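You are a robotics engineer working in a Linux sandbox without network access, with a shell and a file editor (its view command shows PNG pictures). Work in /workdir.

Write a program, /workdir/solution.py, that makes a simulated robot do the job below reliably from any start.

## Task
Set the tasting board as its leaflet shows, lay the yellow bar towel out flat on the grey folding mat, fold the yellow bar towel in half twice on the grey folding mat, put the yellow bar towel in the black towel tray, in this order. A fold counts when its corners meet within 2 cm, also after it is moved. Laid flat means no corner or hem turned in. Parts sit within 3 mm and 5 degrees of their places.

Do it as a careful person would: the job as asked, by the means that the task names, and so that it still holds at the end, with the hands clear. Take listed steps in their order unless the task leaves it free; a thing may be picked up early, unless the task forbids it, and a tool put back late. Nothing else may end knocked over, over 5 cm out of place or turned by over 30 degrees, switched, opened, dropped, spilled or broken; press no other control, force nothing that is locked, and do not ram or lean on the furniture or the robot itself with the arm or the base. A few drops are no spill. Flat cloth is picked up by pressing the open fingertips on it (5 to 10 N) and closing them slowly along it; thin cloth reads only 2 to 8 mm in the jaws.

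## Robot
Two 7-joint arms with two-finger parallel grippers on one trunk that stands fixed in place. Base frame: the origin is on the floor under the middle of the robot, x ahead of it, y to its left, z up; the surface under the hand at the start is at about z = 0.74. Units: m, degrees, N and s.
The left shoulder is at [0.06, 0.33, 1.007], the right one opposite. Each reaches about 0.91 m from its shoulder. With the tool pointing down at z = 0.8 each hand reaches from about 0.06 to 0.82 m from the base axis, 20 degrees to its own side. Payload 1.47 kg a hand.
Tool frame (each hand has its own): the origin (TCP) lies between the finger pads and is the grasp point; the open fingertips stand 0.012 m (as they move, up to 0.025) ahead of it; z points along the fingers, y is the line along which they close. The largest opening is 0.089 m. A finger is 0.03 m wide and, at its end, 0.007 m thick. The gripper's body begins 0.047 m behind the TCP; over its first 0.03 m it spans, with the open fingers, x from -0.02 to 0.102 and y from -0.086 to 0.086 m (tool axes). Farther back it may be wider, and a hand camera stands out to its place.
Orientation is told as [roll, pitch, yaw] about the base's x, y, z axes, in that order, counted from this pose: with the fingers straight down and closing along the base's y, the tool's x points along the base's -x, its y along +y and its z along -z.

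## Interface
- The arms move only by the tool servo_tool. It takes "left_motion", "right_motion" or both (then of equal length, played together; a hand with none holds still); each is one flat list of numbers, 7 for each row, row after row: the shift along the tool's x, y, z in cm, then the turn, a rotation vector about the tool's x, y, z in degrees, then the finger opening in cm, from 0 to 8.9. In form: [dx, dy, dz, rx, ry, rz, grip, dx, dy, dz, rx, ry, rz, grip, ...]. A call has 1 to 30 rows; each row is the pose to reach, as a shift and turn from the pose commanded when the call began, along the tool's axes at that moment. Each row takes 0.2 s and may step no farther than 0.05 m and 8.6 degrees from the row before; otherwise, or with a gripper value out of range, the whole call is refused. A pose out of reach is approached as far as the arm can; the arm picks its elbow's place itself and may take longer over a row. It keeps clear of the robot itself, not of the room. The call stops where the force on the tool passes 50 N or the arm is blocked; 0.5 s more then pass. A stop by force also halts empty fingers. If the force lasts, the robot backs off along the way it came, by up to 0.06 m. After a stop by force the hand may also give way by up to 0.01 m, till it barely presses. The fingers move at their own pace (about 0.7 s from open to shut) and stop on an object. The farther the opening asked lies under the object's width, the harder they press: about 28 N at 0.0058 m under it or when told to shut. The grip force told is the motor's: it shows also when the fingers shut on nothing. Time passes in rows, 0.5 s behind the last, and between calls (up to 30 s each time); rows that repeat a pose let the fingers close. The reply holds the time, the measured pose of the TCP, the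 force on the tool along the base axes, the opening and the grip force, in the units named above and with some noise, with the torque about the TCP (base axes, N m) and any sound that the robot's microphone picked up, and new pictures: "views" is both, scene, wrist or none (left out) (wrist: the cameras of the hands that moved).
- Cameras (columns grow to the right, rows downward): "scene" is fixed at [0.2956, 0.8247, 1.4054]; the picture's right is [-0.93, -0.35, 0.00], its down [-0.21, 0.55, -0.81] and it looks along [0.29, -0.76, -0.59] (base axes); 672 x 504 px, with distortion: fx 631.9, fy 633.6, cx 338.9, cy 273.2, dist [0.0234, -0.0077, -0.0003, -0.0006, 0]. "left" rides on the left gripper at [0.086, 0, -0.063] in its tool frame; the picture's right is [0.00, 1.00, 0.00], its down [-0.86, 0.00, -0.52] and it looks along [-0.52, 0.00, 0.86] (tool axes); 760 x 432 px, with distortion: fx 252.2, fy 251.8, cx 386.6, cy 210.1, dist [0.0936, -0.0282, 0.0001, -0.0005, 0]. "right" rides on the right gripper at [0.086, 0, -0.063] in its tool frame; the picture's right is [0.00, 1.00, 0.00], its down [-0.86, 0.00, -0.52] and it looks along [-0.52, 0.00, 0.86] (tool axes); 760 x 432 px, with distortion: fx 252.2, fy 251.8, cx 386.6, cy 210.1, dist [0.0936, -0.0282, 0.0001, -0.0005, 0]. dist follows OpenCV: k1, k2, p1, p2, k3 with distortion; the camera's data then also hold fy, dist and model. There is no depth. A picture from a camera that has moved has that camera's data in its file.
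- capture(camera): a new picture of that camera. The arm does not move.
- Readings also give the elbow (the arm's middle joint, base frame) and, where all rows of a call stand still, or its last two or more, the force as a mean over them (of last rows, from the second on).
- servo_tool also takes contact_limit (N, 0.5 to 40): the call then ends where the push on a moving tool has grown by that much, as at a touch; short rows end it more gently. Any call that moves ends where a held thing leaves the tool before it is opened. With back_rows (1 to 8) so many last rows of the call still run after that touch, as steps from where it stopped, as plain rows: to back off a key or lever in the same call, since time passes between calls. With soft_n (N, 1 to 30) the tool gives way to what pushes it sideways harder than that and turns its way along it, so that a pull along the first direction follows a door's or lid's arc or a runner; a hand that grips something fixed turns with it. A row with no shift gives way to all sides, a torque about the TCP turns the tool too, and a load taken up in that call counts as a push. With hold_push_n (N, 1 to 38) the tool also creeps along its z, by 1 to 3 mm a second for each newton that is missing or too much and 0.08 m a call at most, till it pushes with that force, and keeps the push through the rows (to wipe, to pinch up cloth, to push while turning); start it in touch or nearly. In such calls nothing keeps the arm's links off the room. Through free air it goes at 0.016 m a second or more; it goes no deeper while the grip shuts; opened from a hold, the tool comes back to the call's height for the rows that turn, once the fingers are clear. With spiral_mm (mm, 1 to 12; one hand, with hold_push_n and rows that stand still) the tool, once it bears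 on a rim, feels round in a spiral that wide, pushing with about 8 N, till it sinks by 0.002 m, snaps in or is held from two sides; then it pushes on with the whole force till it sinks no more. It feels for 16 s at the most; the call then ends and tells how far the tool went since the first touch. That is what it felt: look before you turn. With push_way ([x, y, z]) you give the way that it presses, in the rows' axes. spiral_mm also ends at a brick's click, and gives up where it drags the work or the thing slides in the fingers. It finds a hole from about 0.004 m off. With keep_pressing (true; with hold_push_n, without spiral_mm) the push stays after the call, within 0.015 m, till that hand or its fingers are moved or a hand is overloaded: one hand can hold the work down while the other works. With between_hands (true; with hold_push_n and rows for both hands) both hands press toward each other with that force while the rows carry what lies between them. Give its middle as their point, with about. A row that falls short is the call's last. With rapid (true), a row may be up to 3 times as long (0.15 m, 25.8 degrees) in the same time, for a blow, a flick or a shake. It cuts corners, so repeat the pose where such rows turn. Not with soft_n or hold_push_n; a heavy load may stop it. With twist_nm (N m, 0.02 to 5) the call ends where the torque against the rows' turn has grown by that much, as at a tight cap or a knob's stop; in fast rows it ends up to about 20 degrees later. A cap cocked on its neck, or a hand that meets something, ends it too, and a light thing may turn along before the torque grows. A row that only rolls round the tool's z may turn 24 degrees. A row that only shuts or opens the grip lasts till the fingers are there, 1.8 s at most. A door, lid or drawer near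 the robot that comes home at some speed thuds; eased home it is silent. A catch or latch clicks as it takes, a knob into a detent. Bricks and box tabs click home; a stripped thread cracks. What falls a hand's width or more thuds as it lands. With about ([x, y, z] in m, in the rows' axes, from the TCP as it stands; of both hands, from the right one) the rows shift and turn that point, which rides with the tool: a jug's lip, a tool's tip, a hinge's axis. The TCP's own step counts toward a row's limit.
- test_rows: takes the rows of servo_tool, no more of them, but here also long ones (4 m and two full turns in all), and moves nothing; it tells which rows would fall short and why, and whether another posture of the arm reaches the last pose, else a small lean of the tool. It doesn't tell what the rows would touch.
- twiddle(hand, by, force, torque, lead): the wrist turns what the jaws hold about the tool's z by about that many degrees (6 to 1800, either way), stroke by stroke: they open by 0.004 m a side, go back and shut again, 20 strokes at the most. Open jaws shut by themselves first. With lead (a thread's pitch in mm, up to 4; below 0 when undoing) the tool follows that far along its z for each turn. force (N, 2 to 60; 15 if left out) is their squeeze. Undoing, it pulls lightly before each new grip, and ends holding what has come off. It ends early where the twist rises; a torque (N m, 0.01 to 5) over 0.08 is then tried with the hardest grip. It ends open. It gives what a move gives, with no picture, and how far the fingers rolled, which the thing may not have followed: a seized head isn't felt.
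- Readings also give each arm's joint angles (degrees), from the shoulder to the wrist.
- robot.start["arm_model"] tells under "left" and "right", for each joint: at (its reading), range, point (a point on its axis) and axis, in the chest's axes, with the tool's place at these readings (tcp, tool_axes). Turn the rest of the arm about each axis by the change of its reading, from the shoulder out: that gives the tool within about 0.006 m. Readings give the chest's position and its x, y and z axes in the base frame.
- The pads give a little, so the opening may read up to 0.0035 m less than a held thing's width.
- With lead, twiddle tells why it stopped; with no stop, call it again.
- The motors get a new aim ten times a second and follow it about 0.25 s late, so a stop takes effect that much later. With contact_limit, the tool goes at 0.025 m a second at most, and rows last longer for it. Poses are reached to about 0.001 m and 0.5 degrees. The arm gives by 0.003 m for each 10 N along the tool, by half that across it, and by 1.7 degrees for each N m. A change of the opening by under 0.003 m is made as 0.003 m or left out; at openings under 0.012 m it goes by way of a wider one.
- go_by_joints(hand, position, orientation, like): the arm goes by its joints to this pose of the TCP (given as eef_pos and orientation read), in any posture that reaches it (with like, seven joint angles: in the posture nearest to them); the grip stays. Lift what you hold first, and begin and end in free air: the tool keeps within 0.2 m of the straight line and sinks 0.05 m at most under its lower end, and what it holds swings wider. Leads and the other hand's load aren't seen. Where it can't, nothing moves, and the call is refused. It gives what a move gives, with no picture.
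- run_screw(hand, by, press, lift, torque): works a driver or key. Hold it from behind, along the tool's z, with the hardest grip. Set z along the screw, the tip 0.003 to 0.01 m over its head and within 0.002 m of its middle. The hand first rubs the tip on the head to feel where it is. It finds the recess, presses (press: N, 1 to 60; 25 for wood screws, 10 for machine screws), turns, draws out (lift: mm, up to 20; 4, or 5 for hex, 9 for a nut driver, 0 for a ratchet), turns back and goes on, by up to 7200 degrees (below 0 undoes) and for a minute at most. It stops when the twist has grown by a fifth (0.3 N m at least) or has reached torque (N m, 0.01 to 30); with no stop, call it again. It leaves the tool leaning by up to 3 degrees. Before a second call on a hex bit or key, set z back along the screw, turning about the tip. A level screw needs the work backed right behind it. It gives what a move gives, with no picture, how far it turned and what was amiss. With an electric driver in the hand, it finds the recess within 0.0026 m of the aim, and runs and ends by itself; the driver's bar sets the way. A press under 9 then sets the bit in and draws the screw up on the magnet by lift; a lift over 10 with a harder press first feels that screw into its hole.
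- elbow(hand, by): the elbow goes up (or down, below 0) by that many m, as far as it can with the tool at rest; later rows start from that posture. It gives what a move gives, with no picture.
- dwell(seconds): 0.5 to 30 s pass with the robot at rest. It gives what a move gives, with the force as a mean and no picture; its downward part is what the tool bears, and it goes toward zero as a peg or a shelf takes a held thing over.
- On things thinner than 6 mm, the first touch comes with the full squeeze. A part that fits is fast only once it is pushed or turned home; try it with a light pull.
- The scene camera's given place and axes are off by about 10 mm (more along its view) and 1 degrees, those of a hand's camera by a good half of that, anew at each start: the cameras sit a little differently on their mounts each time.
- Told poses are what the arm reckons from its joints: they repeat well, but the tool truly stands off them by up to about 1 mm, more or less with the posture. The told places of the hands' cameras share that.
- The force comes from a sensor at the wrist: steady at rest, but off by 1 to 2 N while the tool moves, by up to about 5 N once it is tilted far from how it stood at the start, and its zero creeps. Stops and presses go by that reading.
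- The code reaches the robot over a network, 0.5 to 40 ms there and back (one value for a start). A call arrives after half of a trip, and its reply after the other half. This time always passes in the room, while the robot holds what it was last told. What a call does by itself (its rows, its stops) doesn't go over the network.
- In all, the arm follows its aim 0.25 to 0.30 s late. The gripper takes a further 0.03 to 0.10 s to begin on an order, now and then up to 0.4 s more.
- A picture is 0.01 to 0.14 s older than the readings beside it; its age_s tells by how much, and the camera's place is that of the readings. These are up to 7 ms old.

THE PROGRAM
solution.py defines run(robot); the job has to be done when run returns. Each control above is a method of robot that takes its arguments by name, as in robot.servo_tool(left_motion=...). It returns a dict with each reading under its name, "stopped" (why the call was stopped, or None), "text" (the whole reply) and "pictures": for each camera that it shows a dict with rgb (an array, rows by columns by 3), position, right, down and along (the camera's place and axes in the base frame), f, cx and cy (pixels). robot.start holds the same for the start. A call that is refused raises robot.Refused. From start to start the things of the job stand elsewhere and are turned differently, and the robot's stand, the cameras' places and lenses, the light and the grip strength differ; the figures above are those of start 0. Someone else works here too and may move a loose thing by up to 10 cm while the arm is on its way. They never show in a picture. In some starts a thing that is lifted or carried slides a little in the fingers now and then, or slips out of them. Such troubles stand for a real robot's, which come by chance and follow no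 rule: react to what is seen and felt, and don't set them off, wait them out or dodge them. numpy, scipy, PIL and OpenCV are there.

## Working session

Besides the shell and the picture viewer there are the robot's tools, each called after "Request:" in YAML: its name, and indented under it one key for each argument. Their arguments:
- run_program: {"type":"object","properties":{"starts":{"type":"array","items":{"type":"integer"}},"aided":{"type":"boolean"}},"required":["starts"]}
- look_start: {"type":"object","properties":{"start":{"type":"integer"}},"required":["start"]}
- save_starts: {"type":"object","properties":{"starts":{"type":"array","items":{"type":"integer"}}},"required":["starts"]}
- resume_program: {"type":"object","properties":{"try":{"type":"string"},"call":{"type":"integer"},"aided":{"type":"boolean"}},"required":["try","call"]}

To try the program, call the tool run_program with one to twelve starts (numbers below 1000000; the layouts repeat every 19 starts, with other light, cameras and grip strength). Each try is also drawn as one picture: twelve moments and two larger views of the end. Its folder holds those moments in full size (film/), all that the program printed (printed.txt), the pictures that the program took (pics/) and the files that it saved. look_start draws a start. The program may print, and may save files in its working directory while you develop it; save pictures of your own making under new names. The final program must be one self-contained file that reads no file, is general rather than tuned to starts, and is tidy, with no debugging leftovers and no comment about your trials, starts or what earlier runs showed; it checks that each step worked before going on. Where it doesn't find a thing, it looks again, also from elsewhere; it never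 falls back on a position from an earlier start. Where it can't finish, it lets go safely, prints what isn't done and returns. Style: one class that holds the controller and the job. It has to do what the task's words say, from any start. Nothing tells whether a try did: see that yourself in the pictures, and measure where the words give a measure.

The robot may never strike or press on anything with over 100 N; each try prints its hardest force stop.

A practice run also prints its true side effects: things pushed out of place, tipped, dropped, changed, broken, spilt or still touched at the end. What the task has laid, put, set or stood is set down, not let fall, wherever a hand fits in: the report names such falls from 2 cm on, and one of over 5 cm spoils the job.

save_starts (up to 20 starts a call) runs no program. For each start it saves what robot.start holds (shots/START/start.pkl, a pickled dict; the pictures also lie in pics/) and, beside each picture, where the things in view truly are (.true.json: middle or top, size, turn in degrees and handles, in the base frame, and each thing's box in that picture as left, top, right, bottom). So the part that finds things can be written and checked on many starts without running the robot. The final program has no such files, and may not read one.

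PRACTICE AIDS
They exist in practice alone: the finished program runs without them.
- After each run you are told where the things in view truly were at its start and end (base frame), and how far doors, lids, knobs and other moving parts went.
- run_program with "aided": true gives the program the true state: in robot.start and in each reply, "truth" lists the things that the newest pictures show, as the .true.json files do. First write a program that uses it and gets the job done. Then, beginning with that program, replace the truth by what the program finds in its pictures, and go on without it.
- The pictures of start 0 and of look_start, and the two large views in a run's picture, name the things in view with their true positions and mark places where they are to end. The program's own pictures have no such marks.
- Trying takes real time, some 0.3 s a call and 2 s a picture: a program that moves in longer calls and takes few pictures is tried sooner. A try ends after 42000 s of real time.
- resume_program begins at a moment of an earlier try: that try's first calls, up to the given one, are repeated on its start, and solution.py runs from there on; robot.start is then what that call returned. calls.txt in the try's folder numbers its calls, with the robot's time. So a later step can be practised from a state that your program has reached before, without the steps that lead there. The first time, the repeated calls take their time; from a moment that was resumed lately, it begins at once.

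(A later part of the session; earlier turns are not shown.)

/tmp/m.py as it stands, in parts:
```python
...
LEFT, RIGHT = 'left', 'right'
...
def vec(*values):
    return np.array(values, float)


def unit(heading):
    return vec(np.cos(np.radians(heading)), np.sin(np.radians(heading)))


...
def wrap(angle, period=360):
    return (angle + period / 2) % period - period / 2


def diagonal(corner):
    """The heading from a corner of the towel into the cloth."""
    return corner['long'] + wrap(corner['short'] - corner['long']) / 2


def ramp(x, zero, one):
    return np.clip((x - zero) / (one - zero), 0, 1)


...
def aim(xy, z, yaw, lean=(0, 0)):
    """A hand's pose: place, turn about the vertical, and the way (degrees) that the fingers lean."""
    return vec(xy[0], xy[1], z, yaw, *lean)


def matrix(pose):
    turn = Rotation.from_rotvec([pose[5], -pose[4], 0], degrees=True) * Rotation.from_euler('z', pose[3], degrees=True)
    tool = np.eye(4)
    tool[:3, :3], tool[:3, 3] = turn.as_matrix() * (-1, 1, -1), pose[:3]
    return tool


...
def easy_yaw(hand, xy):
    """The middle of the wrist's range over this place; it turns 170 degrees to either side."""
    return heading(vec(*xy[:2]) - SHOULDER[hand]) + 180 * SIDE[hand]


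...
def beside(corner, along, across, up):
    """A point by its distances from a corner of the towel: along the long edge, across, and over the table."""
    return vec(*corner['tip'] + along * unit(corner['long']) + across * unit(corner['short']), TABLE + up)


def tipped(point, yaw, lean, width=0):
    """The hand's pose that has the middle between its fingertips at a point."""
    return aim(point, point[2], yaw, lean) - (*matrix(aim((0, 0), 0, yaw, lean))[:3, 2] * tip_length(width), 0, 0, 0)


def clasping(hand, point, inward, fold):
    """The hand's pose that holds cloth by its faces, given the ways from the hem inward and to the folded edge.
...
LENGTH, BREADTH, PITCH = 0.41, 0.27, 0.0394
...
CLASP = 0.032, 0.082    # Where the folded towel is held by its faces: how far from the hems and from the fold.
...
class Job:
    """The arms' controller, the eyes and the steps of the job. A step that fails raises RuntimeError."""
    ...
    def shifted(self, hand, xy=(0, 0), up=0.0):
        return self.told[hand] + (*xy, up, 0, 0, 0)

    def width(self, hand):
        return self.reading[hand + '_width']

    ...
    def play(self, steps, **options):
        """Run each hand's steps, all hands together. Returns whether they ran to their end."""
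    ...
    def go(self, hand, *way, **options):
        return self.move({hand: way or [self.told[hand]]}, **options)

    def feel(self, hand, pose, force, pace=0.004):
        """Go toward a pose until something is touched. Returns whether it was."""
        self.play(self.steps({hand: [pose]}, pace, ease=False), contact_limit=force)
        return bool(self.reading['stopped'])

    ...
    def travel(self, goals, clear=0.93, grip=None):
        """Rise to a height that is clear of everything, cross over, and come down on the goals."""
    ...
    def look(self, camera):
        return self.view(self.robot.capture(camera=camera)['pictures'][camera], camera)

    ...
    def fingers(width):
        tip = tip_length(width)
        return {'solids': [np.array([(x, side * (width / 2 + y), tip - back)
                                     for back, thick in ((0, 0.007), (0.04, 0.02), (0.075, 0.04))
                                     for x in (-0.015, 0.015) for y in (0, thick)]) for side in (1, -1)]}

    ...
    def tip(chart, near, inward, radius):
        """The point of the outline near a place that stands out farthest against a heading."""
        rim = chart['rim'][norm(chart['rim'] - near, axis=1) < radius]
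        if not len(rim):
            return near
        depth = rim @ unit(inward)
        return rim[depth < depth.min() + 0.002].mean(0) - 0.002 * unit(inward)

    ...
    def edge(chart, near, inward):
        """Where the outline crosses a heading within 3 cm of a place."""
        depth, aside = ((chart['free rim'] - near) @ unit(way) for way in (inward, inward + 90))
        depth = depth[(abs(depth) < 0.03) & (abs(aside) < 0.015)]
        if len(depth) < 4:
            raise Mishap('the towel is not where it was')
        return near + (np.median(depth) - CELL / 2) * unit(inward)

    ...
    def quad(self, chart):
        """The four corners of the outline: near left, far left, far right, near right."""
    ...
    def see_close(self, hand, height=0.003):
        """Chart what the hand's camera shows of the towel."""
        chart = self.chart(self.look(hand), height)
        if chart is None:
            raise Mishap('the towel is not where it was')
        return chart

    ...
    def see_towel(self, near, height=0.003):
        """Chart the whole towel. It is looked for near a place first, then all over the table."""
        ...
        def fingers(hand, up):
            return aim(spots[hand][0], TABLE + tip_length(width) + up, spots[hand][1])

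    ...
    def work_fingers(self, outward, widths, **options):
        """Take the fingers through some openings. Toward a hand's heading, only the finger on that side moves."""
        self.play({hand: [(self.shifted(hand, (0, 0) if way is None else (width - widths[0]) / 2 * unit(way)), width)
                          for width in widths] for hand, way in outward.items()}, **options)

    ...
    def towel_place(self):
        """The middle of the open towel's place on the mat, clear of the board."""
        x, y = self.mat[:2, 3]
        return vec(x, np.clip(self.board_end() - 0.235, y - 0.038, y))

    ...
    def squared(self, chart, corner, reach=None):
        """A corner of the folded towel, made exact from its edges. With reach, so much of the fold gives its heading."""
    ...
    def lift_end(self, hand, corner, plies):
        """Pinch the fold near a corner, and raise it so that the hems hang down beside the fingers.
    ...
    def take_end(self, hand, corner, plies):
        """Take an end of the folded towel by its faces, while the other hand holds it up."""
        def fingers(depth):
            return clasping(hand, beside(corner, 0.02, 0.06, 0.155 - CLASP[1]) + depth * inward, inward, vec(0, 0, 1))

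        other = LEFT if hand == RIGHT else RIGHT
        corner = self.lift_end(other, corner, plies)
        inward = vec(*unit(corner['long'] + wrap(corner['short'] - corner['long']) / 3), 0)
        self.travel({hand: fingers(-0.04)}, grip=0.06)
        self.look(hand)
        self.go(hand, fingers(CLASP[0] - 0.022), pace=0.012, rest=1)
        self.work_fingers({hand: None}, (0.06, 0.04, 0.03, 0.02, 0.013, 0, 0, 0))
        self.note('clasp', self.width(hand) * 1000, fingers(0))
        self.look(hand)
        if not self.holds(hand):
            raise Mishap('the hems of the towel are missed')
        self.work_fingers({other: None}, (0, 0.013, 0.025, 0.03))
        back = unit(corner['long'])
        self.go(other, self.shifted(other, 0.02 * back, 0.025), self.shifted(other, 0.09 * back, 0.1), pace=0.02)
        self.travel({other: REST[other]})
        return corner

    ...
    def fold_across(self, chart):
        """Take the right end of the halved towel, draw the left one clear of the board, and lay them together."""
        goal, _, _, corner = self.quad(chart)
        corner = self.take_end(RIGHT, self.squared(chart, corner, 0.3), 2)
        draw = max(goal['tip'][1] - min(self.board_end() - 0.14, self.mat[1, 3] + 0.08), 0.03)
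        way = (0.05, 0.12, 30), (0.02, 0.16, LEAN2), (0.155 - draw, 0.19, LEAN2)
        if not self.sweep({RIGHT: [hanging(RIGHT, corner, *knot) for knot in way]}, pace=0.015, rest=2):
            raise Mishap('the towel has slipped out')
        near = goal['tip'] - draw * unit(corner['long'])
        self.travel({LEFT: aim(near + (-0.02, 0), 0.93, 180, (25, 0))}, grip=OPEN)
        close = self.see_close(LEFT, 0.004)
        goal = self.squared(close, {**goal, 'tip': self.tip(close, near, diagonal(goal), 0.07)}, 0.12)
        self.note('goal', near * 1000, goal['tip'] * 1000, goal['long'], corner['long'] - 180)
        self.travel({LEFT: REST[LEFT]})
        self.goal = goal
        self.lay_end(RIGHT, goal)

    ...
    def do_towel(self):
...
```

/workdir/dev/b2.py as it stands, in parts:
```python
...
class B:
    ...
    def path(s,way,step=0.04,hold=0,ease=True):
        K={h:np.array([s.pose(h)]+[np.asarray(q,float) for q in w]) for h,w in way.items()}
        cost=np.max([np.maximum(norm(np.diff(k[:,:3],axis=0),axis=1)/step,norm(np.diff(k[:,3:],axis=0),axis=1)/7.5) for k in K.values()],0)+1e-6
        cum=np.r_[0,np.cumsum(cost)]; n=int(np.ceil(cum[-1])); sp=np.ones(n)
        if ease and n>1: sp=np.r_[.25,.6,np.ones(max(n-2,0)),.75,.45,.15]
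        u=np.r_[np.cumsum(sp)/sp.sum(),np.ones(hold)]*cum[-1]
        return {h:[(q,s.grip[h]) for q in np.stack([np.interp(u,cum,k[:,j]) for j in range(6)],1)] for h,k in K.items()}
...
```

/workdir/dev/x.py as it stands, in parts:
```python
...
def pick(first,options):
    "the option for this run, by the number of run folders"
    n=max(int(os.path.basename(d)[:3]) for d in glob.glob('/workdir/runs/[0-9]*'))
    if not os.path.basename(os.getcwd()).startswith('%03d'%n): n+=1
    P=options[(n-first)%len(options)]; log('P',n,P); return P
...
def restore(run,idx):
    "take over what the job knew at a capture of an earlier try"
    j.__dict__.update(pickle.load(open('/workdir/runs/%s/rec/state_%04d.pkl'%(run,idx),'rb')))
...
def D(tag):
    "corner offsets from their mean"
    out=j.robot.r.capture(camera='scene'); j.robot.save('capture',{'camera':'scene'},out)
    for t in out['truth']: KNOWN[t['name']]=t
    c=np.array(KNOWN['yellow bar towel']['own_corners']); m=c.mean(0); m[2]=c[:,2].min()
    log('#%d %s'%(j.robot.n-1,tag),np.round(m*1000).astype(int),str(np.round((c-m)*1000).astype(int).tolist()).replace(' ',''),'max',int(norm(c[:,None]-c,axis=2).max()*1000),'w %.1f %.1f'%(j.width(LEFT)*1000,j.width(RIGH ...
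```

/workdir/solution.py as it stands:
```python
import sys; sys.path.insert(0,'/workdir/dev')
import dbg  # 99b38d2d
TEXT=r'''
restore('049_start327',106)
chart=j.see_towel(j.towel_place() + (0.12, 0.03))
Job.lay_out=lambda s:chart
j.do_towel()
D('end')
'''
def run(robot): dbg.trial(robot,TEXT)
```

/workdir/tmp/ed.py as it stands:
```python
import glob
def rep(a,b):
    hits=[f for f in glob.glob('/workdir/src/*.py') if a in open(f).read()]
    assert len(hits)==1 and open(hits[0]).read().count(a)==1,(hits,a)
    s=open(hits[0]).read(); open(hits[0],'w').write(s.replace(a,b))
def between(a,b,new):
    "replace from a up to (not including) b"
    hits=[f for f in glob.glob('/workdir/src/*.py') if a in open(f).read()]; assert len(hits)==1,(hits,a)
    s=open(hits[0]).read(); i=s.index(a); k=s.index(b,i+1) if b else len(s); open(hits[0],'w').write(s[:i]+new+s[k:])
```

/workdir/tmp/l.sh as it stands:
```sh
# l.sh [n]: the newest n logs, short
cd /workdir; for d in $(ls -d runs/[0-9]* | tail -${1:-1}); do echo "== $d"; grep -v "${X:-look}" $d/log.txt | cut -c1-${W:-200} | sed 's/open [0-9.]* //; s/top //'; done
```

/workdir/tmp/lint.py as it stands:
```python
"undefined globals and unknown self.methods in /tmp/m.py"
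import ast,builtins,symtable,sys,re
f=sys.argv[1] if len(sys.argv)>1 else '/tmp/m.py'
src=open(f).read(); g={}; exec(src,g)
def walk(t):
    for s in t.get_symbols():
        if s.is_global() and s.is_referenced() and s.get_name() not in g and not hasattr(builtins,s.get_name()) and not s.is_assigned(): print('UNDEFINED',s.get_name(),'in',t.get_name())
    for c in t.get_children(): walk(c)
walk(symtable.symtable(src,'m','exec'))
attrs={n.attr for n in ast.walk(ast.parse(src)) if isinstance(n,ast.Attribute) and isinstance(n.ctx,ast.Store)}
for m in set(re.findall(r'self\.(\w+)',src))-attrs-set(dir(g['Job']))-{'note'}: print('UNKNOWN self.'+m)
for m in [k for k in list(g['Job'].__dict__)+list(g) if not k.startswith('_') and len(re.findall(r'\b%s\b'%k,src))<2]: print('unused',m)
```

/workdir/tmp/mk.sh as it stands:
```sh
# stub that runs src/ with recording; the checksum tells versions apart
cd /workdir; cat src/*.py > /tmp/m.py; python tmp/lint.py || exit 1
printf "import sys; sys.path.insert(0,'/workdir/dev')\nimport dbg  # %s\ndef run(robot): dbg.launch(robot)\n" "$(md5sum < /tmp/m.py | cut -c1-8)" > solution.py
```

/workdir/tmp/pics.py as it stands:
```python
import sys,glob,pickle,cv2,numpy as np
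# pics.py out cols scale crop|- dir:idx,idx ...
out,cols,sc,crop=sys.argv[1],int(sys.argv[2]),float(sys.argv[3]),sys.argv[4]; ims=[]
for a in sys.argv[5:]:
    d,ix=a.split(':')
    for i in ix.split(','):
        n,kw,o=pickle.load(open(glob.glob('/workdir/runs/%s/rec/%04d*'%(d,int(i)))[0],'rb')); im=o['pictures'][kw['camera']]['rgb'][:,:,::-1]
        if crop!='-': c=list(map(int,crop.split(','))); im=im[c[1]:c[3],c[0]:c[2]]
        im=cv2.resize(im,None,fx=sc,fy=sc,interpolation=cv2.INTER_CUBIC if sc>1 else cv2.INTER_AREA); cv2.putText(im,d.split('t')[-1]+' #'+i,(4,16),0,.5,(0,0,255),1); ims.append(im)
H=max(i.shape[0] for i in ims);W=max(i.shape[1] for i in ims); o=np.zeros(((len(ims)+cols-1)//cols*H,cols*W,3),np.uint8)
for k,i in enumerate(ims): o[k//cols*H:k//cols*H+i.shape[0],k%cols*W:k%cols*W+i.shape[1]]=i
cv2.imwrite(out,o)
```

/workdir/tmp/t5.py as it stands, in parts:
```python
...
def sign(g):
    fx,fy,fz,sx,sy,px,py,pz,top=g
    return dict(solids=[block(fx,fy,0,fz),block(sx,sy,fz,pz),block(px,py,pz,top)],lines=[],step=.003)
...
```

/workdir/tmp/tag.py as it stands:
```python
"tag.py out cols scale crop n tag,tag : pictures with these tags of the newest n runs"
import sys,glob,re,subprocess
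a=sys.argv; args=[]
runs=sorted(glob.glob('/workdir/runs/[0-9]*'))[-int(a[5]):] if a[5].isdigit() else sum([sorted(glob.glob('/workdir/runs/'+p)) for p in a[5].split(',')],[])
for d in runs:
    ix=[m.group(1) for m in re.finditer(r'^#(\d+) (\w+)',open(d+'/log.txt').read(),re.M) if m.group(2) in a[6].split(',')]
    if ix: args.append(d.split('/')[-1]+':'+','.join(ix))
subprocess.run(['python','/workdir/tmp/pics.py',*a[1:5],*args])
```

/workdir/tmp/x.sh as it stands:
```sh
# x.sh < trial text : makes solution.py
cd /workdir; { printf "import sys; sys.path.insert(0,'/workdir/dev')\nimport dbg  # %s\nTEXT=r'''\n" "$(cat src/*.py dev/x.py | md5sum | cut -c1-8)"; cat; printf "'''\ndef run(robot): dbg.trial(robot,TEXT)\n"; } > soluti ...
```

Request:
resume_program:
  try: "049_start327"
  call: 106
  aided: true

```text
start 327: the program ran to its end; ended at 398 s after 67 calls; force stops 0; side effects: none; picture: runs/083_start327/film.png
truly, at the start (base frame, m): tasting board middle [0.545, 0.254, 0.752], turned -91.0 degrees; orange tasting cup middle [0.428, 0.137, 0.766], turned 104.0 degrees; orange name sign middle [0.337, 0.277, 0.78], turned -70.0 degrees; green tasting cup middle [0.415, 0.376, 0.766], turned -69.0 degrees; green name sign middle [0.43, 0.064, 0.78], turned -18.0 degrees; purple tasting cup middle [0.448, 0.215, 0.766], turned 86.0 degrees; purple name sign middle [0.389, 0.293, 0.78], turned 67.0 degrees; cocoa shaker middle [0.351, 0.099, 0.769], turned -8.0 degrees; yellow bar towel middle [0.739, -0.107, 0.744], its own corners [[0.697, 0.081, 0.741], [0.761, -0.061, 0.743], [0.754, -0.193, 0.744], [0.694, 0.014, 0.742]], 44% lying open; grey folding mat top [0.47, -0.2, 0.74], turned 90.0 degrees; black towel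 tray inside top [0.72, 0.255, 0.744], turned 90.0 degrees; black towel tray middle [0.72, 0.255, 0.752], turned -90.0 degrees
truly, at the end (base frame, m): tasting board middle [0.545, 0.254, 0.752], turned -91.0 degrees; orange tasting cup middle [0.428, 0.137, 0.766], turned 104.0 degrees; orange name sign middle [0.337, 0.277, 0.78], turned -70.0 degrees; green tasting cup middle [0.415, 0.376, 0.766], turned -69.0 degrees; green name sign middle [0.43, 0.064, 0.78], turned -18.0 degrees; purple tasting cup middle [0.448, 0.215, 0.766], turned 86.0 degrees; purple name sign middle [0.389, 0.293, 0.78], turned 67.0 degrees; cocoa shaker middle [0.351, 0.099, 0.769], turned -8.0 degrees; yellow bar towel middle [0.45, -0.226, 0.752], its own corners [[0.49, -0.125, 0.744], [0.447, -0.257, 0.743], [0.533, -0.14, 0.752], [0.534, -0.138, 0.741]], 25% lying open; grey folding mat top [0.47, -0.2, 0.74], turned 90.0 degrees; black towel tray inside top [0.72, 0.255, 0.744], turned 90.0 degrees
EXC RuntimeError('not all layers of the towel are caught')
```

```bash
cd /workdir && X=zzz sh tmp/l.sh 1
```

```text
== runs/083_start327
#2 look right [[335,-405,741],[600,-412,751],[609,-7,743],[343,1,745]] 751 d 265 266 406 405 483 486
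#4 look right [[335,-405,741],[600,-412,751],[609,-7,743],[343,1,745]] 751 d 265 266 406 405 483 486
#6 look left [[335,-405,741],[600,-412,751],[609,-7,743],[343,1,745]] 751 d 265 266 406 405 483 486
#7 look right [[335,-405,741],[600,-412,751],[609,-7,743],[343,1,745]] 751 d 265 266 406 405 483 486
  t235 middles {'left': array([0.477, 0.007]), 'right': array([ 0.47 , -0.402])}
  t250 gather [2.8, 2.8]
#18 look right [[482,-415,744],[487,-411,753],[485,-6,752],[486,-3,741]] 758 d 11 11 412 405 409 408
  t268 FOLD1 [-2.655 -1.071 -0.147  4.167  3.004]
#20 look left [[482,-415,744],[487,-411,753],[485,-6,752],[486,-3,741]] 758 d 11 11 412 405 409 408
  t274 K [ 357.58  -405.082] [ 357.683 -405.466] 88.181
  t281 lifter 1.496 2.8
#27 look right [[408,-412,765],[452,-421,805],[485,-29,752],[487,-27,741]] 897 d 60 11 393 396 390 400
  t310 clasp 1.9 [   0.408   -0.404    0.827 -301.819   28.998   46.735]
#30 look right [[412,-412,766],[425,-382,800],[485,-30,752],[487,-27,741]] 897 d 47 11 393 360 389 365
#36 look left [[487,-375,962],[437,-311,775],[485,-116,752],[486,-114,741]] 962 d 203 11 341 202 333 205
  t330 goal [ 353.219 -119.821] [ 351.153 -123.284] -78.924 -91.819
#43 look right [[438,-114,744],[439,-254,743],[485,-116,752],[486,-114,741]] 785 d 140 11 48 145 47 147
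  t350 FOLD2 [ -4.324 -19.077   2.643  -2.409   7.517]
#45 look right [[438,-114,744],[439,-254,743],[485,-116,752],[486,-114,741]] 785 d 140 11 48 145 47 147
  t355 K [ 358.213 -116.476] [ 355.462 -117.243] -86.556
  t363 lifter -0.858 2.5
#53 look right [[457,-119,744],[441,-256,743],[503,-126,752],[504,-123,741]] 784 d 137 11 47 144 47 147
  t370 K [ 355.462 -117.243] [ 370.335 -121.746] -86.556
  t378 lifter -1.058 1.9
#61 look right [[475,-122,744],[444,-257,743],[519,-133,752],[520,-131,741]] 785 d 138 11 45 145 46 147
  t386 K [ 370.335 -121.746] [ 383.975 -119.768] -86.556
  t394 lifter -0.558 1.9
Traceback (most recent call last):
  File "/workdir/dev/dbg.py", line 34, in launch
    if step: step(j,g)
             ~~~~^^^^^
  File "/workdir/dev/dbg.py", line 40, in step
    g.update(j=j,log=log); exec(compile(open('/workdir/dev/x.py').read(),'x.py','exec'),g); exec(compile(text,'trial','exec'),g)
                                                                                            ~~~~^^^^^^^^^^^^^^^^^^^^^^^^^^^^^^^^
  File "trial", line 5, in <module>
  File "main.py", line 1628, in do_towel
    self.stow(chart)
    ~~~~~~~~~^^^^^^^
  File "main.py", line 1603, in stow
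    corner = self.take_end(LEFT, self.squared(chart, self.quad(chart)[0], 0.15), 4)
  File "main.py", line 1549, in take_end
    corner = self.lift_end(other, corner, plies)
  File "main.py", line 1541, in lift_end
    raise Mishap('not all layers of the towel are caught')
RuntimeError: not all layers of the towel are caught
```

```bash
cd /workdir && python tmp/pics.py /tmp/a.png 4 0.62 100,0,660,432 083_start327:18,20,27,30 083_start327:36,43 && python tmp/tag.py /tmp/b.png 4 0.62 100,0,660,432 '074*' pinched,flap,astride,shut && python -c "
import cv2,numpy as np
cv2.imwrite('/tmp/a.png',np.vstack([cv2.imread('/tmp/a.png'),cv2.imread('/tmp/b.png')]))"; grep -h "flap\|shut\|quad\|^P" runs/07[2-4]*/log.txt | cut -c1-170
```

```text
quad [array([349.,   7.]), array([479.,  -5.]), array([ 482., -414.]), array([ 346., -408.])]
quad [array([349.,   7.]), array([479.,  -5.]), array([ 481., -415.]), array([ 346., -408.])]
#11 flap [[395,-403,769],[415,-408,767],[478,-21,752],[479,-19,742]] top 898 open 0.38 d 20 10 394 392 391 395 w 2.8 60.5
#15 shut [[396,-405,772],[422,-411,773],[476,-28,752],[478,-26,742]] top 897 open 0.38 d 26 10 388 387 385 390 w 2.8 2.5
quad [array([349.,   7.]), array([479.,  -5.]), array([ 481., -415.]), array([ 346., -408.])]
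#11 flap [[394,-400,766],[416,-404,765],[478,-19,752],[479,-17,742]] top 896 open 0.38 d 22 10 393 390 390 392 w 2.8 60.5
#15 shut [[396,-401,769],[419,-404,766],[476,-25,752],[477,-23,741]] top 896 open 0.39 d 23 11 387 383 384 386 w 2.8 2.5
```

View /tmp/a.png

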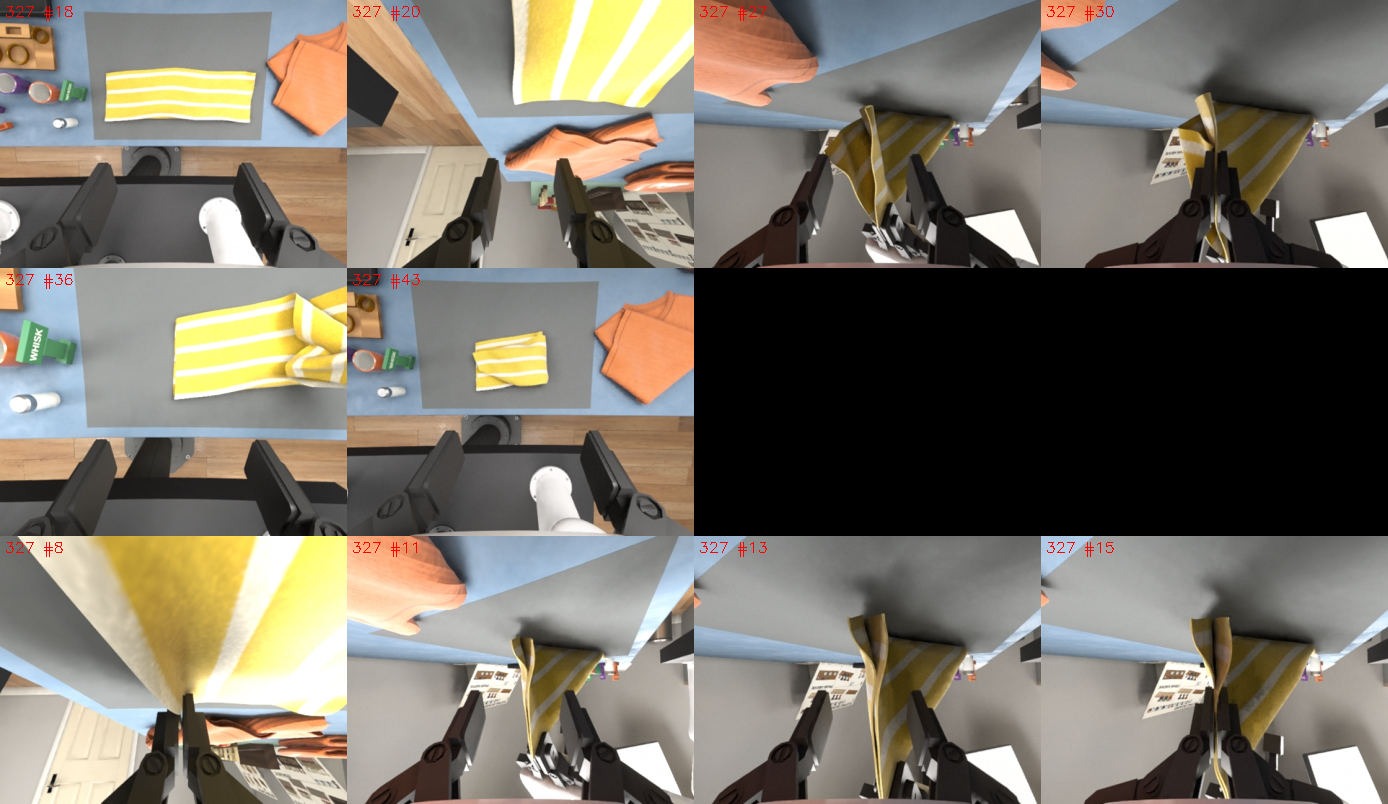

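```bash
cd /workdir && python - <<'E'
import sys; sys.path.insert(0,'tmp')
from ed import *
between("        def fingers(depth):\n            return clasping","        self.note('clasp'",'''        def fingers(depth, across=CLASP[1]):
            return clasping(hand, beside(corner, 0.02, 0.06, 0.155 - across) + depth * inward, inward, vec(0, 0, 1))

        other = LEFT if hand == RIGHT else RIGHT
        corner = self.lift_end(other, corner, plies)
        inward = vec(*unit(corner['long'] + wrap(corner['short'] - corner['long']) / 3), 0)
        self.travel({hand: fingers(-0.04, 0.045)}, grip=0.06)
        self.look(hand)
        self.go(hand, fingers(0.018, 0.045), pace=0.012, rest=1)
        self.look(hand)
        comb = np.linspace((0.018, 0.045), (CLASP[0] - 0.022, CLASP[1]), 8)
        widths = 0.05, 0.04, 0.035, 0.03, 0.026, 0.023, 0.02, 0.02
        self.play({hand: [(fingers(*point), width) for point, width in zip(comb, widths)]})
        self.look(hand)
        self.work_fingers({hand: None}, (0.02, 0.013, 0, 0, 0))
''')
between("        goal = self.squared(close, {**goal","        self.note('goal'",'''        goal = self.squared(close, {**goal, 'tip': self.tip(close, near, diagonal(goal), 0.07)}, 0.12)
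''')
between("        goal, _, _, corner = self.quad(chart)","        corner = self.take_end(RIGHT",'''        _, goal, _, corner = self.quad(chart)
''')
rep("aim(near + (-0.02, 0), 0.93, 180, (25, 0))","aim(near + (-0.12, 0), 0.93, 180, (25, 0))")
rep("        self.goal = goal\n","        goal = {'tip': beside(goal, 0, BREADTH / 2, 0)[:2], 'long': goal['long'], 'short': goal['short'] + 180}\n")
E
sh tmp/mk.sh; sh tmp/x.sh <<'E'
restore('049_start327',106)
chart=j.see_towel(j.towel_place() + (0.12, 0.03))
Job.lay_out=lambda s:chart
j.do_towel()
D('end')
E
```

```text
(no output)
```

Request:
resume_program:
  try: "049_start327"
  call: 106
  aided: true

```text
start 327: the program ran to its end; ended at 470 s after 96 calls; force stops 0; side effects: none; picture: runs/084_start327/film.png
truly, at the start (base frame, m): tasting board middle [0.545, 0.254, 0.752], turned -91.0 degrees; orange tasting cup middle [0.428, 0.137, 0.766], turned 104.0 degrees; orange name sign middle [0.337, 0.277, 0.78], turned -70.0 degrees; green tasting cup middle [0.415, 0.376, 0.766], turned -69.0 degrees; green name sign middle [0.43, 0.064, 0.78], turned -18.0 degrees; purple tasting cup middle [0.448, 0.215, 0.766], turned 86.0 degrees; purple name sign middle [0.389, 0.293, 0.78], turned 67.0 degrees; cocoa shaker middle [0.351, 0.099, 0.769], turned -8.0 degrees; yellow bar towel middle [0.739, -0.107, 0.744], its own corners [[0.697, 0.081, 0.741], [0.761, -0.061, 0.743], [0.754, -0.193, 0.744], [0.694, 0.014, 0.742]], 44% lying open; grey folding mat top [0.47, -0.2, 0.74], turned 90.0 degrees; black towel tray inside top [0.72, 0.255, 0.744], turned 90.0 degrees; black towel tray middle [0.72, 0.255, 0.752], turned -90.0 degrees
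truly, at the end (base frame, m): tasting board middle [0.545, 0.254, 0.752], turned -91.0 degrees; orange tasting cup middle [0.428, 0.137, 0.766], turned 104.0 degrees; orange name sign middle [0.337, 0.277, 0.78], turned -70.0 degrees; green tasting cup middle [0.415, 0.376, 0.766], turned -69.0 degrees; green name sign middle [0.43, 0.064, 0.78], turned -18.0 degrees; purple tasting cup middle [0.448, 0.215, 0.766], turned 86.0 degrees; purple name sign middle [0.389, 0.293, 0.78], turned 67.0 degrees; cocoa shaker middle [0.351, 0.099, 0.769], turned -8.0 degrees; yellow bar towel middle [0.72, 0.164, 0.757], its own corners [[0.783, 0.337, 0.746], [0.795, 0.326, 0.749], [0.611, 0.03, 0.749], [0.608, 0.031, 0.741]], 35% lying open; grey folding mat top [0.47, -0.2, 0.74], turned 90.0 degrees; black towel tray inside top [0.72, 0.255, 0.744], turned 90.0 degrees; orange t-shirt middle [0.46, -0.605, 0.749], its own corners (two of the hem, then the upper outer ends) [[0.488, -0.589, 0.748], [0.566, -0.511, 0.755], [0.54, -0.829, 0.741], [0.561, -0.538, 0.748]], the middle of its top edge [0.584, -0.574, 0.742], 46% lying open
```

```bash
cd /workdir && X=zzz sh tmp/l.sh 1 | tail -n +8
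```

```text
#18 look right [[483,-415,744],[487,-412,753],[485,-6,752],[487,-4,742]] 758 d 10 10 411 406 409 408
  t274 FOLD1 [-3.658 -0.667 -0.181  6.167  3.562]
#20 look left [[483,-415,744],[487,-412,753],[485,-6,752],[487,-4,742]] 758 d 10 10 411 406 409 408
  t280 K [ 357.246 -407.374] [ 357.713 -407.645] 88.516
  t288 lifter 1.896 3.7
#27 look right [[410,-416,766],[417,-406,788],[484,-29,752],[486,-27,741]] 895 d 25 11 397 384 394 388
#29 look right [[410,-416,766],[417,-406,788],[484,-29,752],[486,-27,741]] 895 d 25 11 397 384 394 388
#31 look right [[402,-411,765],[417,-406,788],[484,-29,752],[486,-27,741]] 895 d 27 11 393 384 390 388
  t309 clasp 3.1 [   0.408   -0.406    0.827 -301.484   28.725   46.903]
#33 look right [[406,-414,766],[411,-403,786],[484,-29,752],[486,-27,741]] 894 d 23 11 395 382 393 386
#39 look left [[492,-370,966],[466,-362,953],[485,-103,752],[486,-101,741]] 966 d 30 11 350 328 342 336
  t329 goal [ 484.935 -119.846] [491.974 -90.877] -83.534 -91.484
#46 look right [[493,-97,742],[466,-95,748],[481,-95,747],[482,-93,741]] 773 d 27 6 11 15 13 17
  t350 FOLD2 [  8.808 -13.373   3.552   1.358   2.325]
#48 look right [[493,-97,742],[466,-95,748],[481,-95,747],[482,-93,741]] 773 d 27 6 11 15 13 17
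  t355 K [ 349.432 -108.021] [ 348.45 -114.2 ] -79.672
  t363 lifter -0.858 3.1
#56 look right [[500,-102,748],[487,-100,750],[500,-101,747],[502,-100,741]] 768 d 13 6 7 13 1 17
  t370 K [ 348.45 -114.2 ] [ 365.604 -108.527] -79.672
  t378 lifter -1.158 2.8
#64 look right [[507,-104,749],[509,-106,749],[518,-107,750],[520,-105,741]] 765 d 2 9 15 9 11 13
  t386 K [ 365.604 -108.527] [ 370.406 -108.932] -79.672
  t394 lifter -1.058 13.3
#72 look left [[437,-102,780],[414,-131,757],[527,-111,751],[529,-109,741]] 893 d 43 10 100 114 94 118
#74 look left [[437,-102,780],[414,-131,757],[527,-111,751],[529,-109,741]] 893 d 43 10 100 114 94 118
#76 look left [[435,-104,779],[420,-123,759],[527,-111,751],[529,-109,741]] 893 d 31 10 101 107 96 111
  t424 clasp 2.8 [  0.42   -0.103   0.827 -49.672  35.594 -41.929]
#78 look left [[426,-113,779],[421,-121,760],[527,-111,751],[529,-109,741]] 893 d 21 10 109 106 104 110
#83 !! ['left hand out of reach, approached as far as the arm can: row 8 (row 8: joint 1 at its end (1 is at the shoulder); short by 0.013 m and 4.0 degrees)']
#84 !! ['left hand out of reach, approached as far as the arm can: row 1 (row 1: joint 1 at its end (1 is at the shoulder); short by 0.003 m and 1.0 degrees)']
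#85 !! ['left hand out of reach, approached as far as the arm can: row 2 (row 2: joint 1 at its end (1 is at the shoulder); short by 0.009 m and 1.0 degrees)']
#87 look left [[768,141,1059],[788,152,1035],[612,30,752],[608,31,741]] 1059 d 33 11 372 354 361 365
  t448 tray seen True [722.087 257.514] [722.261 253.891]
#94 look left [[783,337,746],[795,326,749],[611,30,749],[608,31,741]] 799 d 16 8 352 348 351 349
  t466 TRAY [ -4.804 131.927  -5.532  76.621 -12.293]
#96 end [699 181 741] [[84,156,5],[96,145,8],[-88,-151,8],[-91,-150,0]] max 352 w 88.7 88.7
```

```bash
cd /workdir && python tmp/pics.py /tmp/a.png 4 0.62 100,0,660,432 084_start327:27,29,31,33,39,46,48,56
```

```text
(no output)
```

View /tmp/a.png

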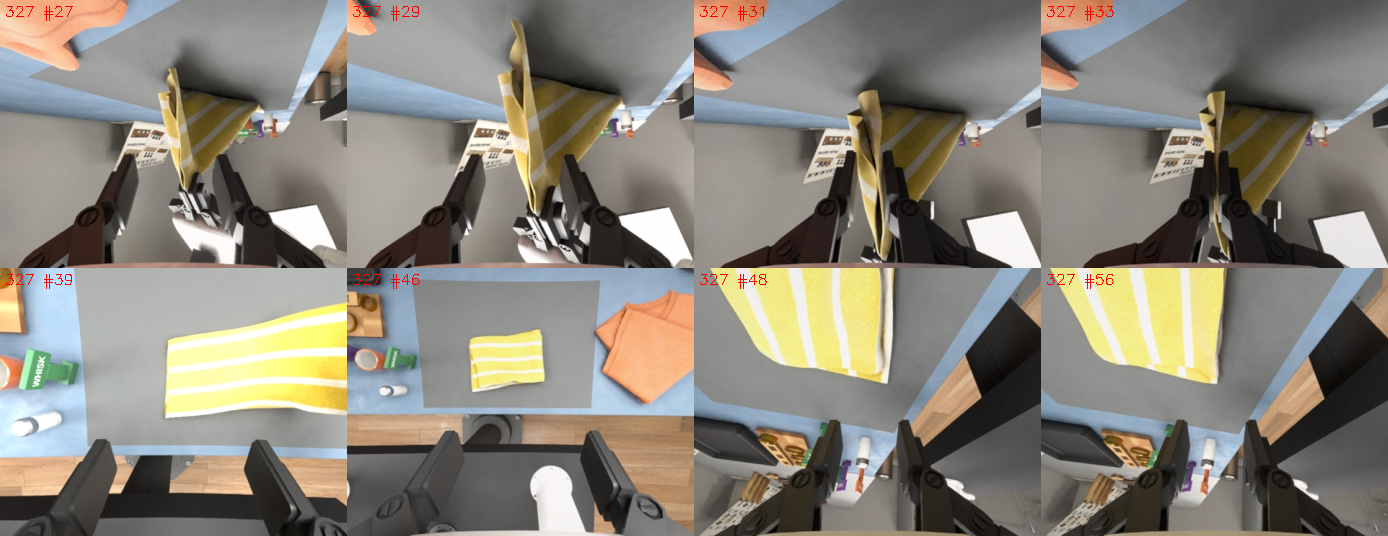

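```bash
cd /workdir && cat >> dev/x.py <<'E'
def try_pinch(hand,corner,depth=.022,lean=30,thick=0,rise=0,force=6,h=.004,gap=.012):
    span,(cos,sin)=depth+gap,unit(lean); easy=easy_yaw(hand,corner['tip']); yaw=easy+wrap(corner['long']+180-easy)
    def fingers(width,up):
        roll=np.degrees(np.arcsin(thick/(max(width,.013)+.007)))-rise*ramp(width,depth+.001,depth-.009)
        pin=beside(corner,0.03-0.015*cos,depth,0.015*sin+thick+up)
        pose=tipped(pin,yaw,roll*unit(corner['short'])-lean*unit(corner['long']),width); way=matrix(pose)[:3,1]
        return pose-(*way*np.sign(way[:2]@unit(corner['short']))*width/2,0,0,0)
    j.travel({hand:fingers(span,.08)},clear=.8,grip=span)
    old=corner['tip']
    corner={**corner,'tip':j.edge(j.see_close(hand,h),beside(corner,.03,0,0)[:2],corner['short'])-.03*unit(corner['long'])}
    j.go(hand,fingers(span,.025)); j.feel(hand,fingers(span,-.02),2); up=j.told[hand][2]-fingers(span,0)[2]
    widths=span,span,*np.linspace(span,.013,int((span-.013)/.0031)+1),.013,0,0,0
    j.play({hand:[(fingers(w,up),w) for w in widths]},hold_push_n=force)
    j.go(hand,j.shifted(hand,.004*unit(corner['short']),up=.02),rest=1); w=j.width(hand); j.look(hand)
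    log('#%d pinch'%(j.robot.n-1),'edge %.0f'%(corner['tip'][0]*1000),'d',depth,'rise',rise,'up %.1f'%(up*1000),'W %.1f'%(w*1000))
    j.go(hand,j.shifted(hand,-.02*unit(corner['short']),up=-.015),pace=.01)
    j.work_fingers({hand:corner['short']+180},(0,.013,.025,.04,.04)); j.go(hand,j.shifted(hand,up=.05),pace=.02)
    return corner
E
sh tmp/x.sh <<'E'
restore('049_start327',120)
V=pick(85,[dict(depth=.021),dict(depth=.023,rise=25),dict(depth=.03,rise=25)])
j.travel(REST)
for y in (-.40,-.32,-.24,-.16,-.08,-.36,-.28,-.20,-.12):
    try_pinch(LEFT,{'tip':vec(.35,y),'long':90,'short':0},**V)
E
```

```text
(no output)
```

Request:
resume_program:
  try: "049_start327"
  call: 120

```text
start 327: the program ran to its end; ended at 398 s after 83 calls; force stops 0; side effects: none; picture: runs/085_start327/film.png
truly, at the start (base frame, m): tasting board middle [0.545, 0.254, 0.752], turned -91.0 degrees; orange tasting cup middle [0.428, 0.137, 0.766], turned 104.0 degrees; orange name sign middle [0.337, 0.277, 0.78], turned -70.0 degrees; green tasting cup middle [0.415, 0.376, 0.766], turned -69.0 degrees; green name sign middle [0.43, 0.064, 0.78], turned -18.0 degrees; purple tasting cup middle [0.448, 0.215, 0.766], turned 86.0 degrees; purple name sign middle [0.389, 0.293, 0.78], turned 67.0 degrees; cocoa shaker middle [0.351, 0.099, 0.769], turned -8.0 degrees; yellow bar towel middle [0.739, -0.107, 0.744], its own corners [[0.697, 0.081, 0.741], [0.761, -0.061, 0.743], [0.754, -0.193, 0.744], [0.694, 0.014, 0.742]], 44% lying open; grey folding mat top [0.47, -0.2, 0.74], turned 90.0 degrees; black towel tray inside top [0.72, 0.255, 0.744], turned 90.0 degrees; black towel tray middle [0.72, 0.255, 0.752], turned -90.0 degrees
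truly, at the end (base frame, m): tasting board middle [0.545, 0.254, 0.752], turned -91.0 degrees; orange tasting cup middle [0.428, 0.137, 0.766], turned 104.0 degrees; orange name sign middle [0.337, 0.277, 0.78], turned -70.0 degrees; green name sign middle [0.43, 0.064, 0.78], turned -18.0 degrees; cocoa shaker middle [0.351, 0.099, 0.769], turned -8.0 degrees; yellow bar towel middle [0.386, -0.212, 0.743], its own corners [[0.443, -0.421, 0.744], [0.442, -0.414, 0.753], [0.441, -0.021, 0.749], [0.445, -0.015, 0.744]], 50% lying open; grey folding mat top [0.47, -0.2, 0.74], turned 90.0 degrees; black towel tray inside top [0.72, 0.255, 0.744], turned 90.0 degrees; orange t-shirt middle [0.46, -0.605, 0.749], its own corners (two of the hem, then the upper outer ends) [[0.488, -0.589, 0.748], [0.566, -0.511, 0.755], [0.54, -0.829, 0.741], [0.561, -0.538, 0.748]], the middle of its top edge [0.584, -0.574, 0.742], 46% lying open
EXC RuntimeError('the towel is not where it was')
```

Request:
resume_program:
  try: "049_start327"
  call: 120

```text
start 327: the program ran to its end; ended at 370 s after 63 calls; force stops 0; side effects: none; picture: runs/086_start327/film.png
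truly, at the start (base frame, m): tasting board middle [0.545, 0.254, 0.752], turned -91.0 degrees; orange tasting cup middle [0.428, 0.137, 0.766], turned 104.0 degrees; orange name sign middle [0.337, 0.277, 0.78], turned -70.0 degrees; green tasting cup middle [0.415, 0.376, 0.766], turned -69.0 degrees; green name sign middle [0.43, 0.064, 0.78], turned -18.0 degrees; purple tasting cup middle [0.448, 0.215, 0.766], turned 86.0 degrees; purple name sign middle [0.389, 0.293, 0.78], turned 67.0 degrees; cocoa shaker middle [0.351, 0.099, 0.769], turned -8.0 degrees; yellow bar towel middle [0.739, -0.107, 0.744], its own corners [[0.697, 0.081, 0.741], [0.761, -0.061, 0.743], [0.754, -0.193, 0.744], [0.694, 0.014, 0.742]], 44% lying open; grey folding mat top [0.47, -0.2, 0.74], turned 90.0 degrees; black towel tray inside top [0.72, 0.255, 0.744], turned 90.0 degrees; black towel tray middle [0.72, 0.255, 0.752], turned -90.0 degrees
truly, at the end (base frame, m): tasting board middle [0.545, 0.254, 0.752], turned -91.0 degrees; orange name sign middle [0.337, 0.277, 0.78], turned -70.0 degrees; green name sign middle [0.43, 0.064, 0.78], turned -18.0 degrees; cocoa shaker middle [0.351, 0.099, 0.769], turned -8.0 degrees; yellow bar towel middle [0.37, -0.217, 0.742], its own corners [[0.419, -0.429, 0.744], [0.424, -0.424, 0.753], [0.436, -0.026, 0.749], [0.441, -0.02, 0.744]], 51% lying open; grey folding mat top [0.47, -0.2, 0.74], turned 90.0 degrees; black towel tray inside top [0.72, 0.255, 0.744], turned 90.0 degrees; orange t-shirt middle [0.46, -0.605, 0.749], its own corners (two of the hem, then the upper outer ends) [[0.488, -0.589, 0.748], [0.566, -0.511, 0.755], [0.54, -0.829, 0.741], [0.561, -0.538, 0.748]], the middle of its top edge [0.584, -0.574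, 0.742], 46% lying open
EXC RuntimeError('the towel is not where it was')
```

Request:
resume_program:
  try: "049_start327"
  call: 120

```text
start 327: the program ran to its end; ended at 339 s after 43 calls; force stops 0; side effects: none; picture: runs/087_start327/film.png
truly, at the start (base frame, m): tasting board middle [0.545, 0.254, 0.752], turned -91.0 degrees; orange tasting cup middle [0.428, 0.137, 0.766], turned 104.0 degrees; orange name sign middle [0.337, 0.277, 0.78], turned -70.0 degrees; green tasting cup middle [0.415, 0.376, 0.766], turned -69.0 degrees; green name sign middle [0.43, 0.064, 0.78], turned -18.0 degrees; purple tasting cup middle [0.448, 0.215, 0.766], turned 86.0 degrees; purple name sign middle [0.389, 0.293, 0.78], turned 67.0 degrees; cocoa shaker middle [0.351, 0.099, 0.769], turned -8.0 degrees; yellow bar towel middle [0.739, -0.107, 0.744], its own corners [[0.697, 0.081, 0.741], [0.761, -0.061, 0.743], [0.754, -0.193, 0.744], [0.694, 0.014, 0.742]], 44% lying open; grey folding mat top [0.47, -0.2, 0.74], turned 90.0 degrees; black towel tray inside top [0.72, 0.255, 0.744], turned 90.0 degrees; black towel tray middle [0.72, 0.255, 0.752], turned -90.0 degrees
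truly, at the end (base frame, m): tasting board middle [0.545, 0.254, 0.752], turned -91.0 degrees; orange tasting cup middle [0.428, 0.137, 0.766], turned 104.0 degrees; orange name sign middle [0.337, 0.277, 0.78], turned -70.0 degrees; green name sign middle [0.43, 0.064, 0.78], turned -18.0 degrees; cocoa shaker middle [0.351, 0.099, 0.769], turned -8.0 degrees; yellow bar towel middle [0.377, -0.225, 0.743], its own corners [[0.436, -0.431, 0.744], [0.441, -0.427, 0.753], [0.417, -0.026, 0.752], [0.417, -0.026, 0.741]], 50% lying open; grey folding mat top [0.47, -0.2, 0.74], turned 90.0 degrees; black towel tray inside top [0.72, 0.255, 0.744], turned 90.0 degrees; orange t-shirt middle [0.46, -0.605, 0.749], its own corners (two of the hem, then the upper outer ends) [[0.488, -0.589, 0.748], [0.566, -0.511, 0.755], [0.54, -0.829, 0.741], [0.561, -0.538, 0.748]], the middle of its top edge [0.584, -0.574, 0.742], 46% lying open
EXC RuntimeError('the towel is not where it was')
```

```bash
cd /workdir && sh tmp/l.sh 3;  python tmp/tag.py /tmp/a.png 9 0.6 260,130,520,390 3 pinch
```

```text
== runs/085_start327
P 85 {'depth': 0.021}
#8 pinch edge 349 d 0.021 rise 0 up 1.7 W 1.9
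#18 pinch edge 345 d 0.021 rise 0 up 1.3 W 1.9
#28 pinch edge 345 d 0.021 rise 0 up 1.7 W 1.9
#38 pinch edge 339 d 0.021 rise 0 up 0.9 W 1.9
#48 pinch edge 329 d 0.021 rise 0 up 0.1 W 1.9
#58 pinch edge 341 d 0.021 rise 0 up 0.9 W 2.8
#68 pinch edge 321 d 0.021 rise 0 up 1.0 W 0.0
#78 pinch edge 325 d 0.021 rise 0 up 0.9 W 1.9
Traceback (most recent call last):
  File "/workdir/dev/dbg.py", line 34, in launch
    if step: step(j,g)
             ~~~~^^^^^
  File "/workdir/dev/dbg.py", line 40, in step
    g.update(j=j,log=log); exec(compile(open('/workdir/dev/x.py').read(),'x.py','exec'),g); exec(compile(text,'trial','exec'),g)
                                                                                            ~~~~^^^^^^^^^^^^^^^^^^^^^^^^^^^^^^^^
  File "trial", line 6, in <module>
  File "x.py", line 41, in try_pinch
    corner={**corner,'tip':j.edge(j.see_close(hand,h),beside(corner,.03,0,0)[:2],corner['short'])-.03*unit(corner['long'])}
                           ~~~~~~^^^^^^^^^^^^^^^^^^^^^^^^^^^^^^^^^^^^^^^^^^^^^^^^^^^^^^^^^^^^^^^^
  File "main.py", line 1066, in edge
    raise Mishap('the towel is not where it was')
RuntimeError: the towel is not where it was

== runs/086_start327
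P 86 {'depth': 0.023, 'rise': 25}
#6 !! ['left hand out of reach, approached as far as the arm can: row 12 (row 12: the arm is stretched; short by 0.002 m and 0.0 degrees)']
#8 pinch edge 351 d 0.023 rise 25 up 1.7 W 1.9
#18 pinch edge 341 d 0.023 rise 25 up 0.6 W 1.9
#28 pinch edge 335 d 0.023 rise 25 up 0.7 W 1.9
#38 pinch edge 331 d 0.023 rise 25 up 0.8 W 1.9
#48 pinch edge 319 d 0.023 rise 25 up 1.1 W 0.0
#58 pinch edge 346 d 0.023 rise 25 up 1.4 W 0.0
Traceback (most recent call last):
  File "/workdir/dev/dbg.py", line 34, in launch
    if step: step(j,g)
             ~~~~^^^^^
  File "/workdir/dev/dbg.py", line 40, in step
    g.update(j=j,log=log); exec(compile(open('/workdir/dev/x.py').read(),'x.py','exec'),g); exec(compile(text,'trial','exec'),g)
                                                                                            ~~~~^^^^^^^^^^^^^^^^^^^^^^^^^^^^^^^^
  File "trial", line 6, in <module>
  File "x.py", line 41, in try_pinch
    corner={**corner,'tip':j.edge(j.see_close(hand,h),beside(corner,.03,0,0)[:2],corner['short'])-.03*unit(corner['long'])}
                           ~~~~~~^^^^^^^^^^^^^^^^^^^^^^^^^^^^^^^^^^^^^^^^^^^^^^^^^^^^^^^^^^^^^^^^
  File "main.py", line 1066, in edge
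    raise Mishap('the towel is not where it was')
RuntimeError: the towel is not where it was

== runs/087_start327
P 87 {'depth': 0.03, 'rise': 25}
#6 !! ['left hand out of reach, approached as far as the arm can: row 14 (row 14: the arm is stretched; short by 0.006 m and 0.0 degrees)']
#8 pinch edge 351 d 0.03 rise 25 up 0.9 W 1.9
#18 pinch edge 337 d 0.03 rise 25 up 1.5 W 1.5
#28 pinch edge 339 d 0.03 rise 25 up 1.1 W 1.9
#38 pinch edge 325 d 0.03 rise 25 up 1.6 W 1.9
Traceback (most recent call last):
  File "/workdir/dev/dbg.py", line 34, in launch
    if step: step(j,g)
             ~~~~^^^^^
  File "/workdir/dev/dbg.py", line 40, in step
    g.update(j=j,log=log); exec(compile(open('/workdir/dev/x.py').read(),'x.py','exec'),g); exec(compile(text,'trial','exec'),g)
                                                                                            ~~~~^^^^^^^^^^^^^^^^^^^^^^^^^^^^^^^^
  File "trial", line 6, in <module>
  File "x.py", line 41, in try_pinch
    corner={**corner,'tip':j.edge(j.see_close(hand,h),beside(corner,.03,0,0)[:2],corner['short'])-.03*unit(corner['long'])}
                           ~~~~~~^^^^^^^^^^^^^^^^^^^^^^^^^^^^^^^^^^^^^^^^^^^^^^^^^^^^^^^^^^^^^^^^
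  File "main.py", line 1066, in edge
    raise Mishap('the towel is not where it was')
RuntimeError: the towel is not where it was
```

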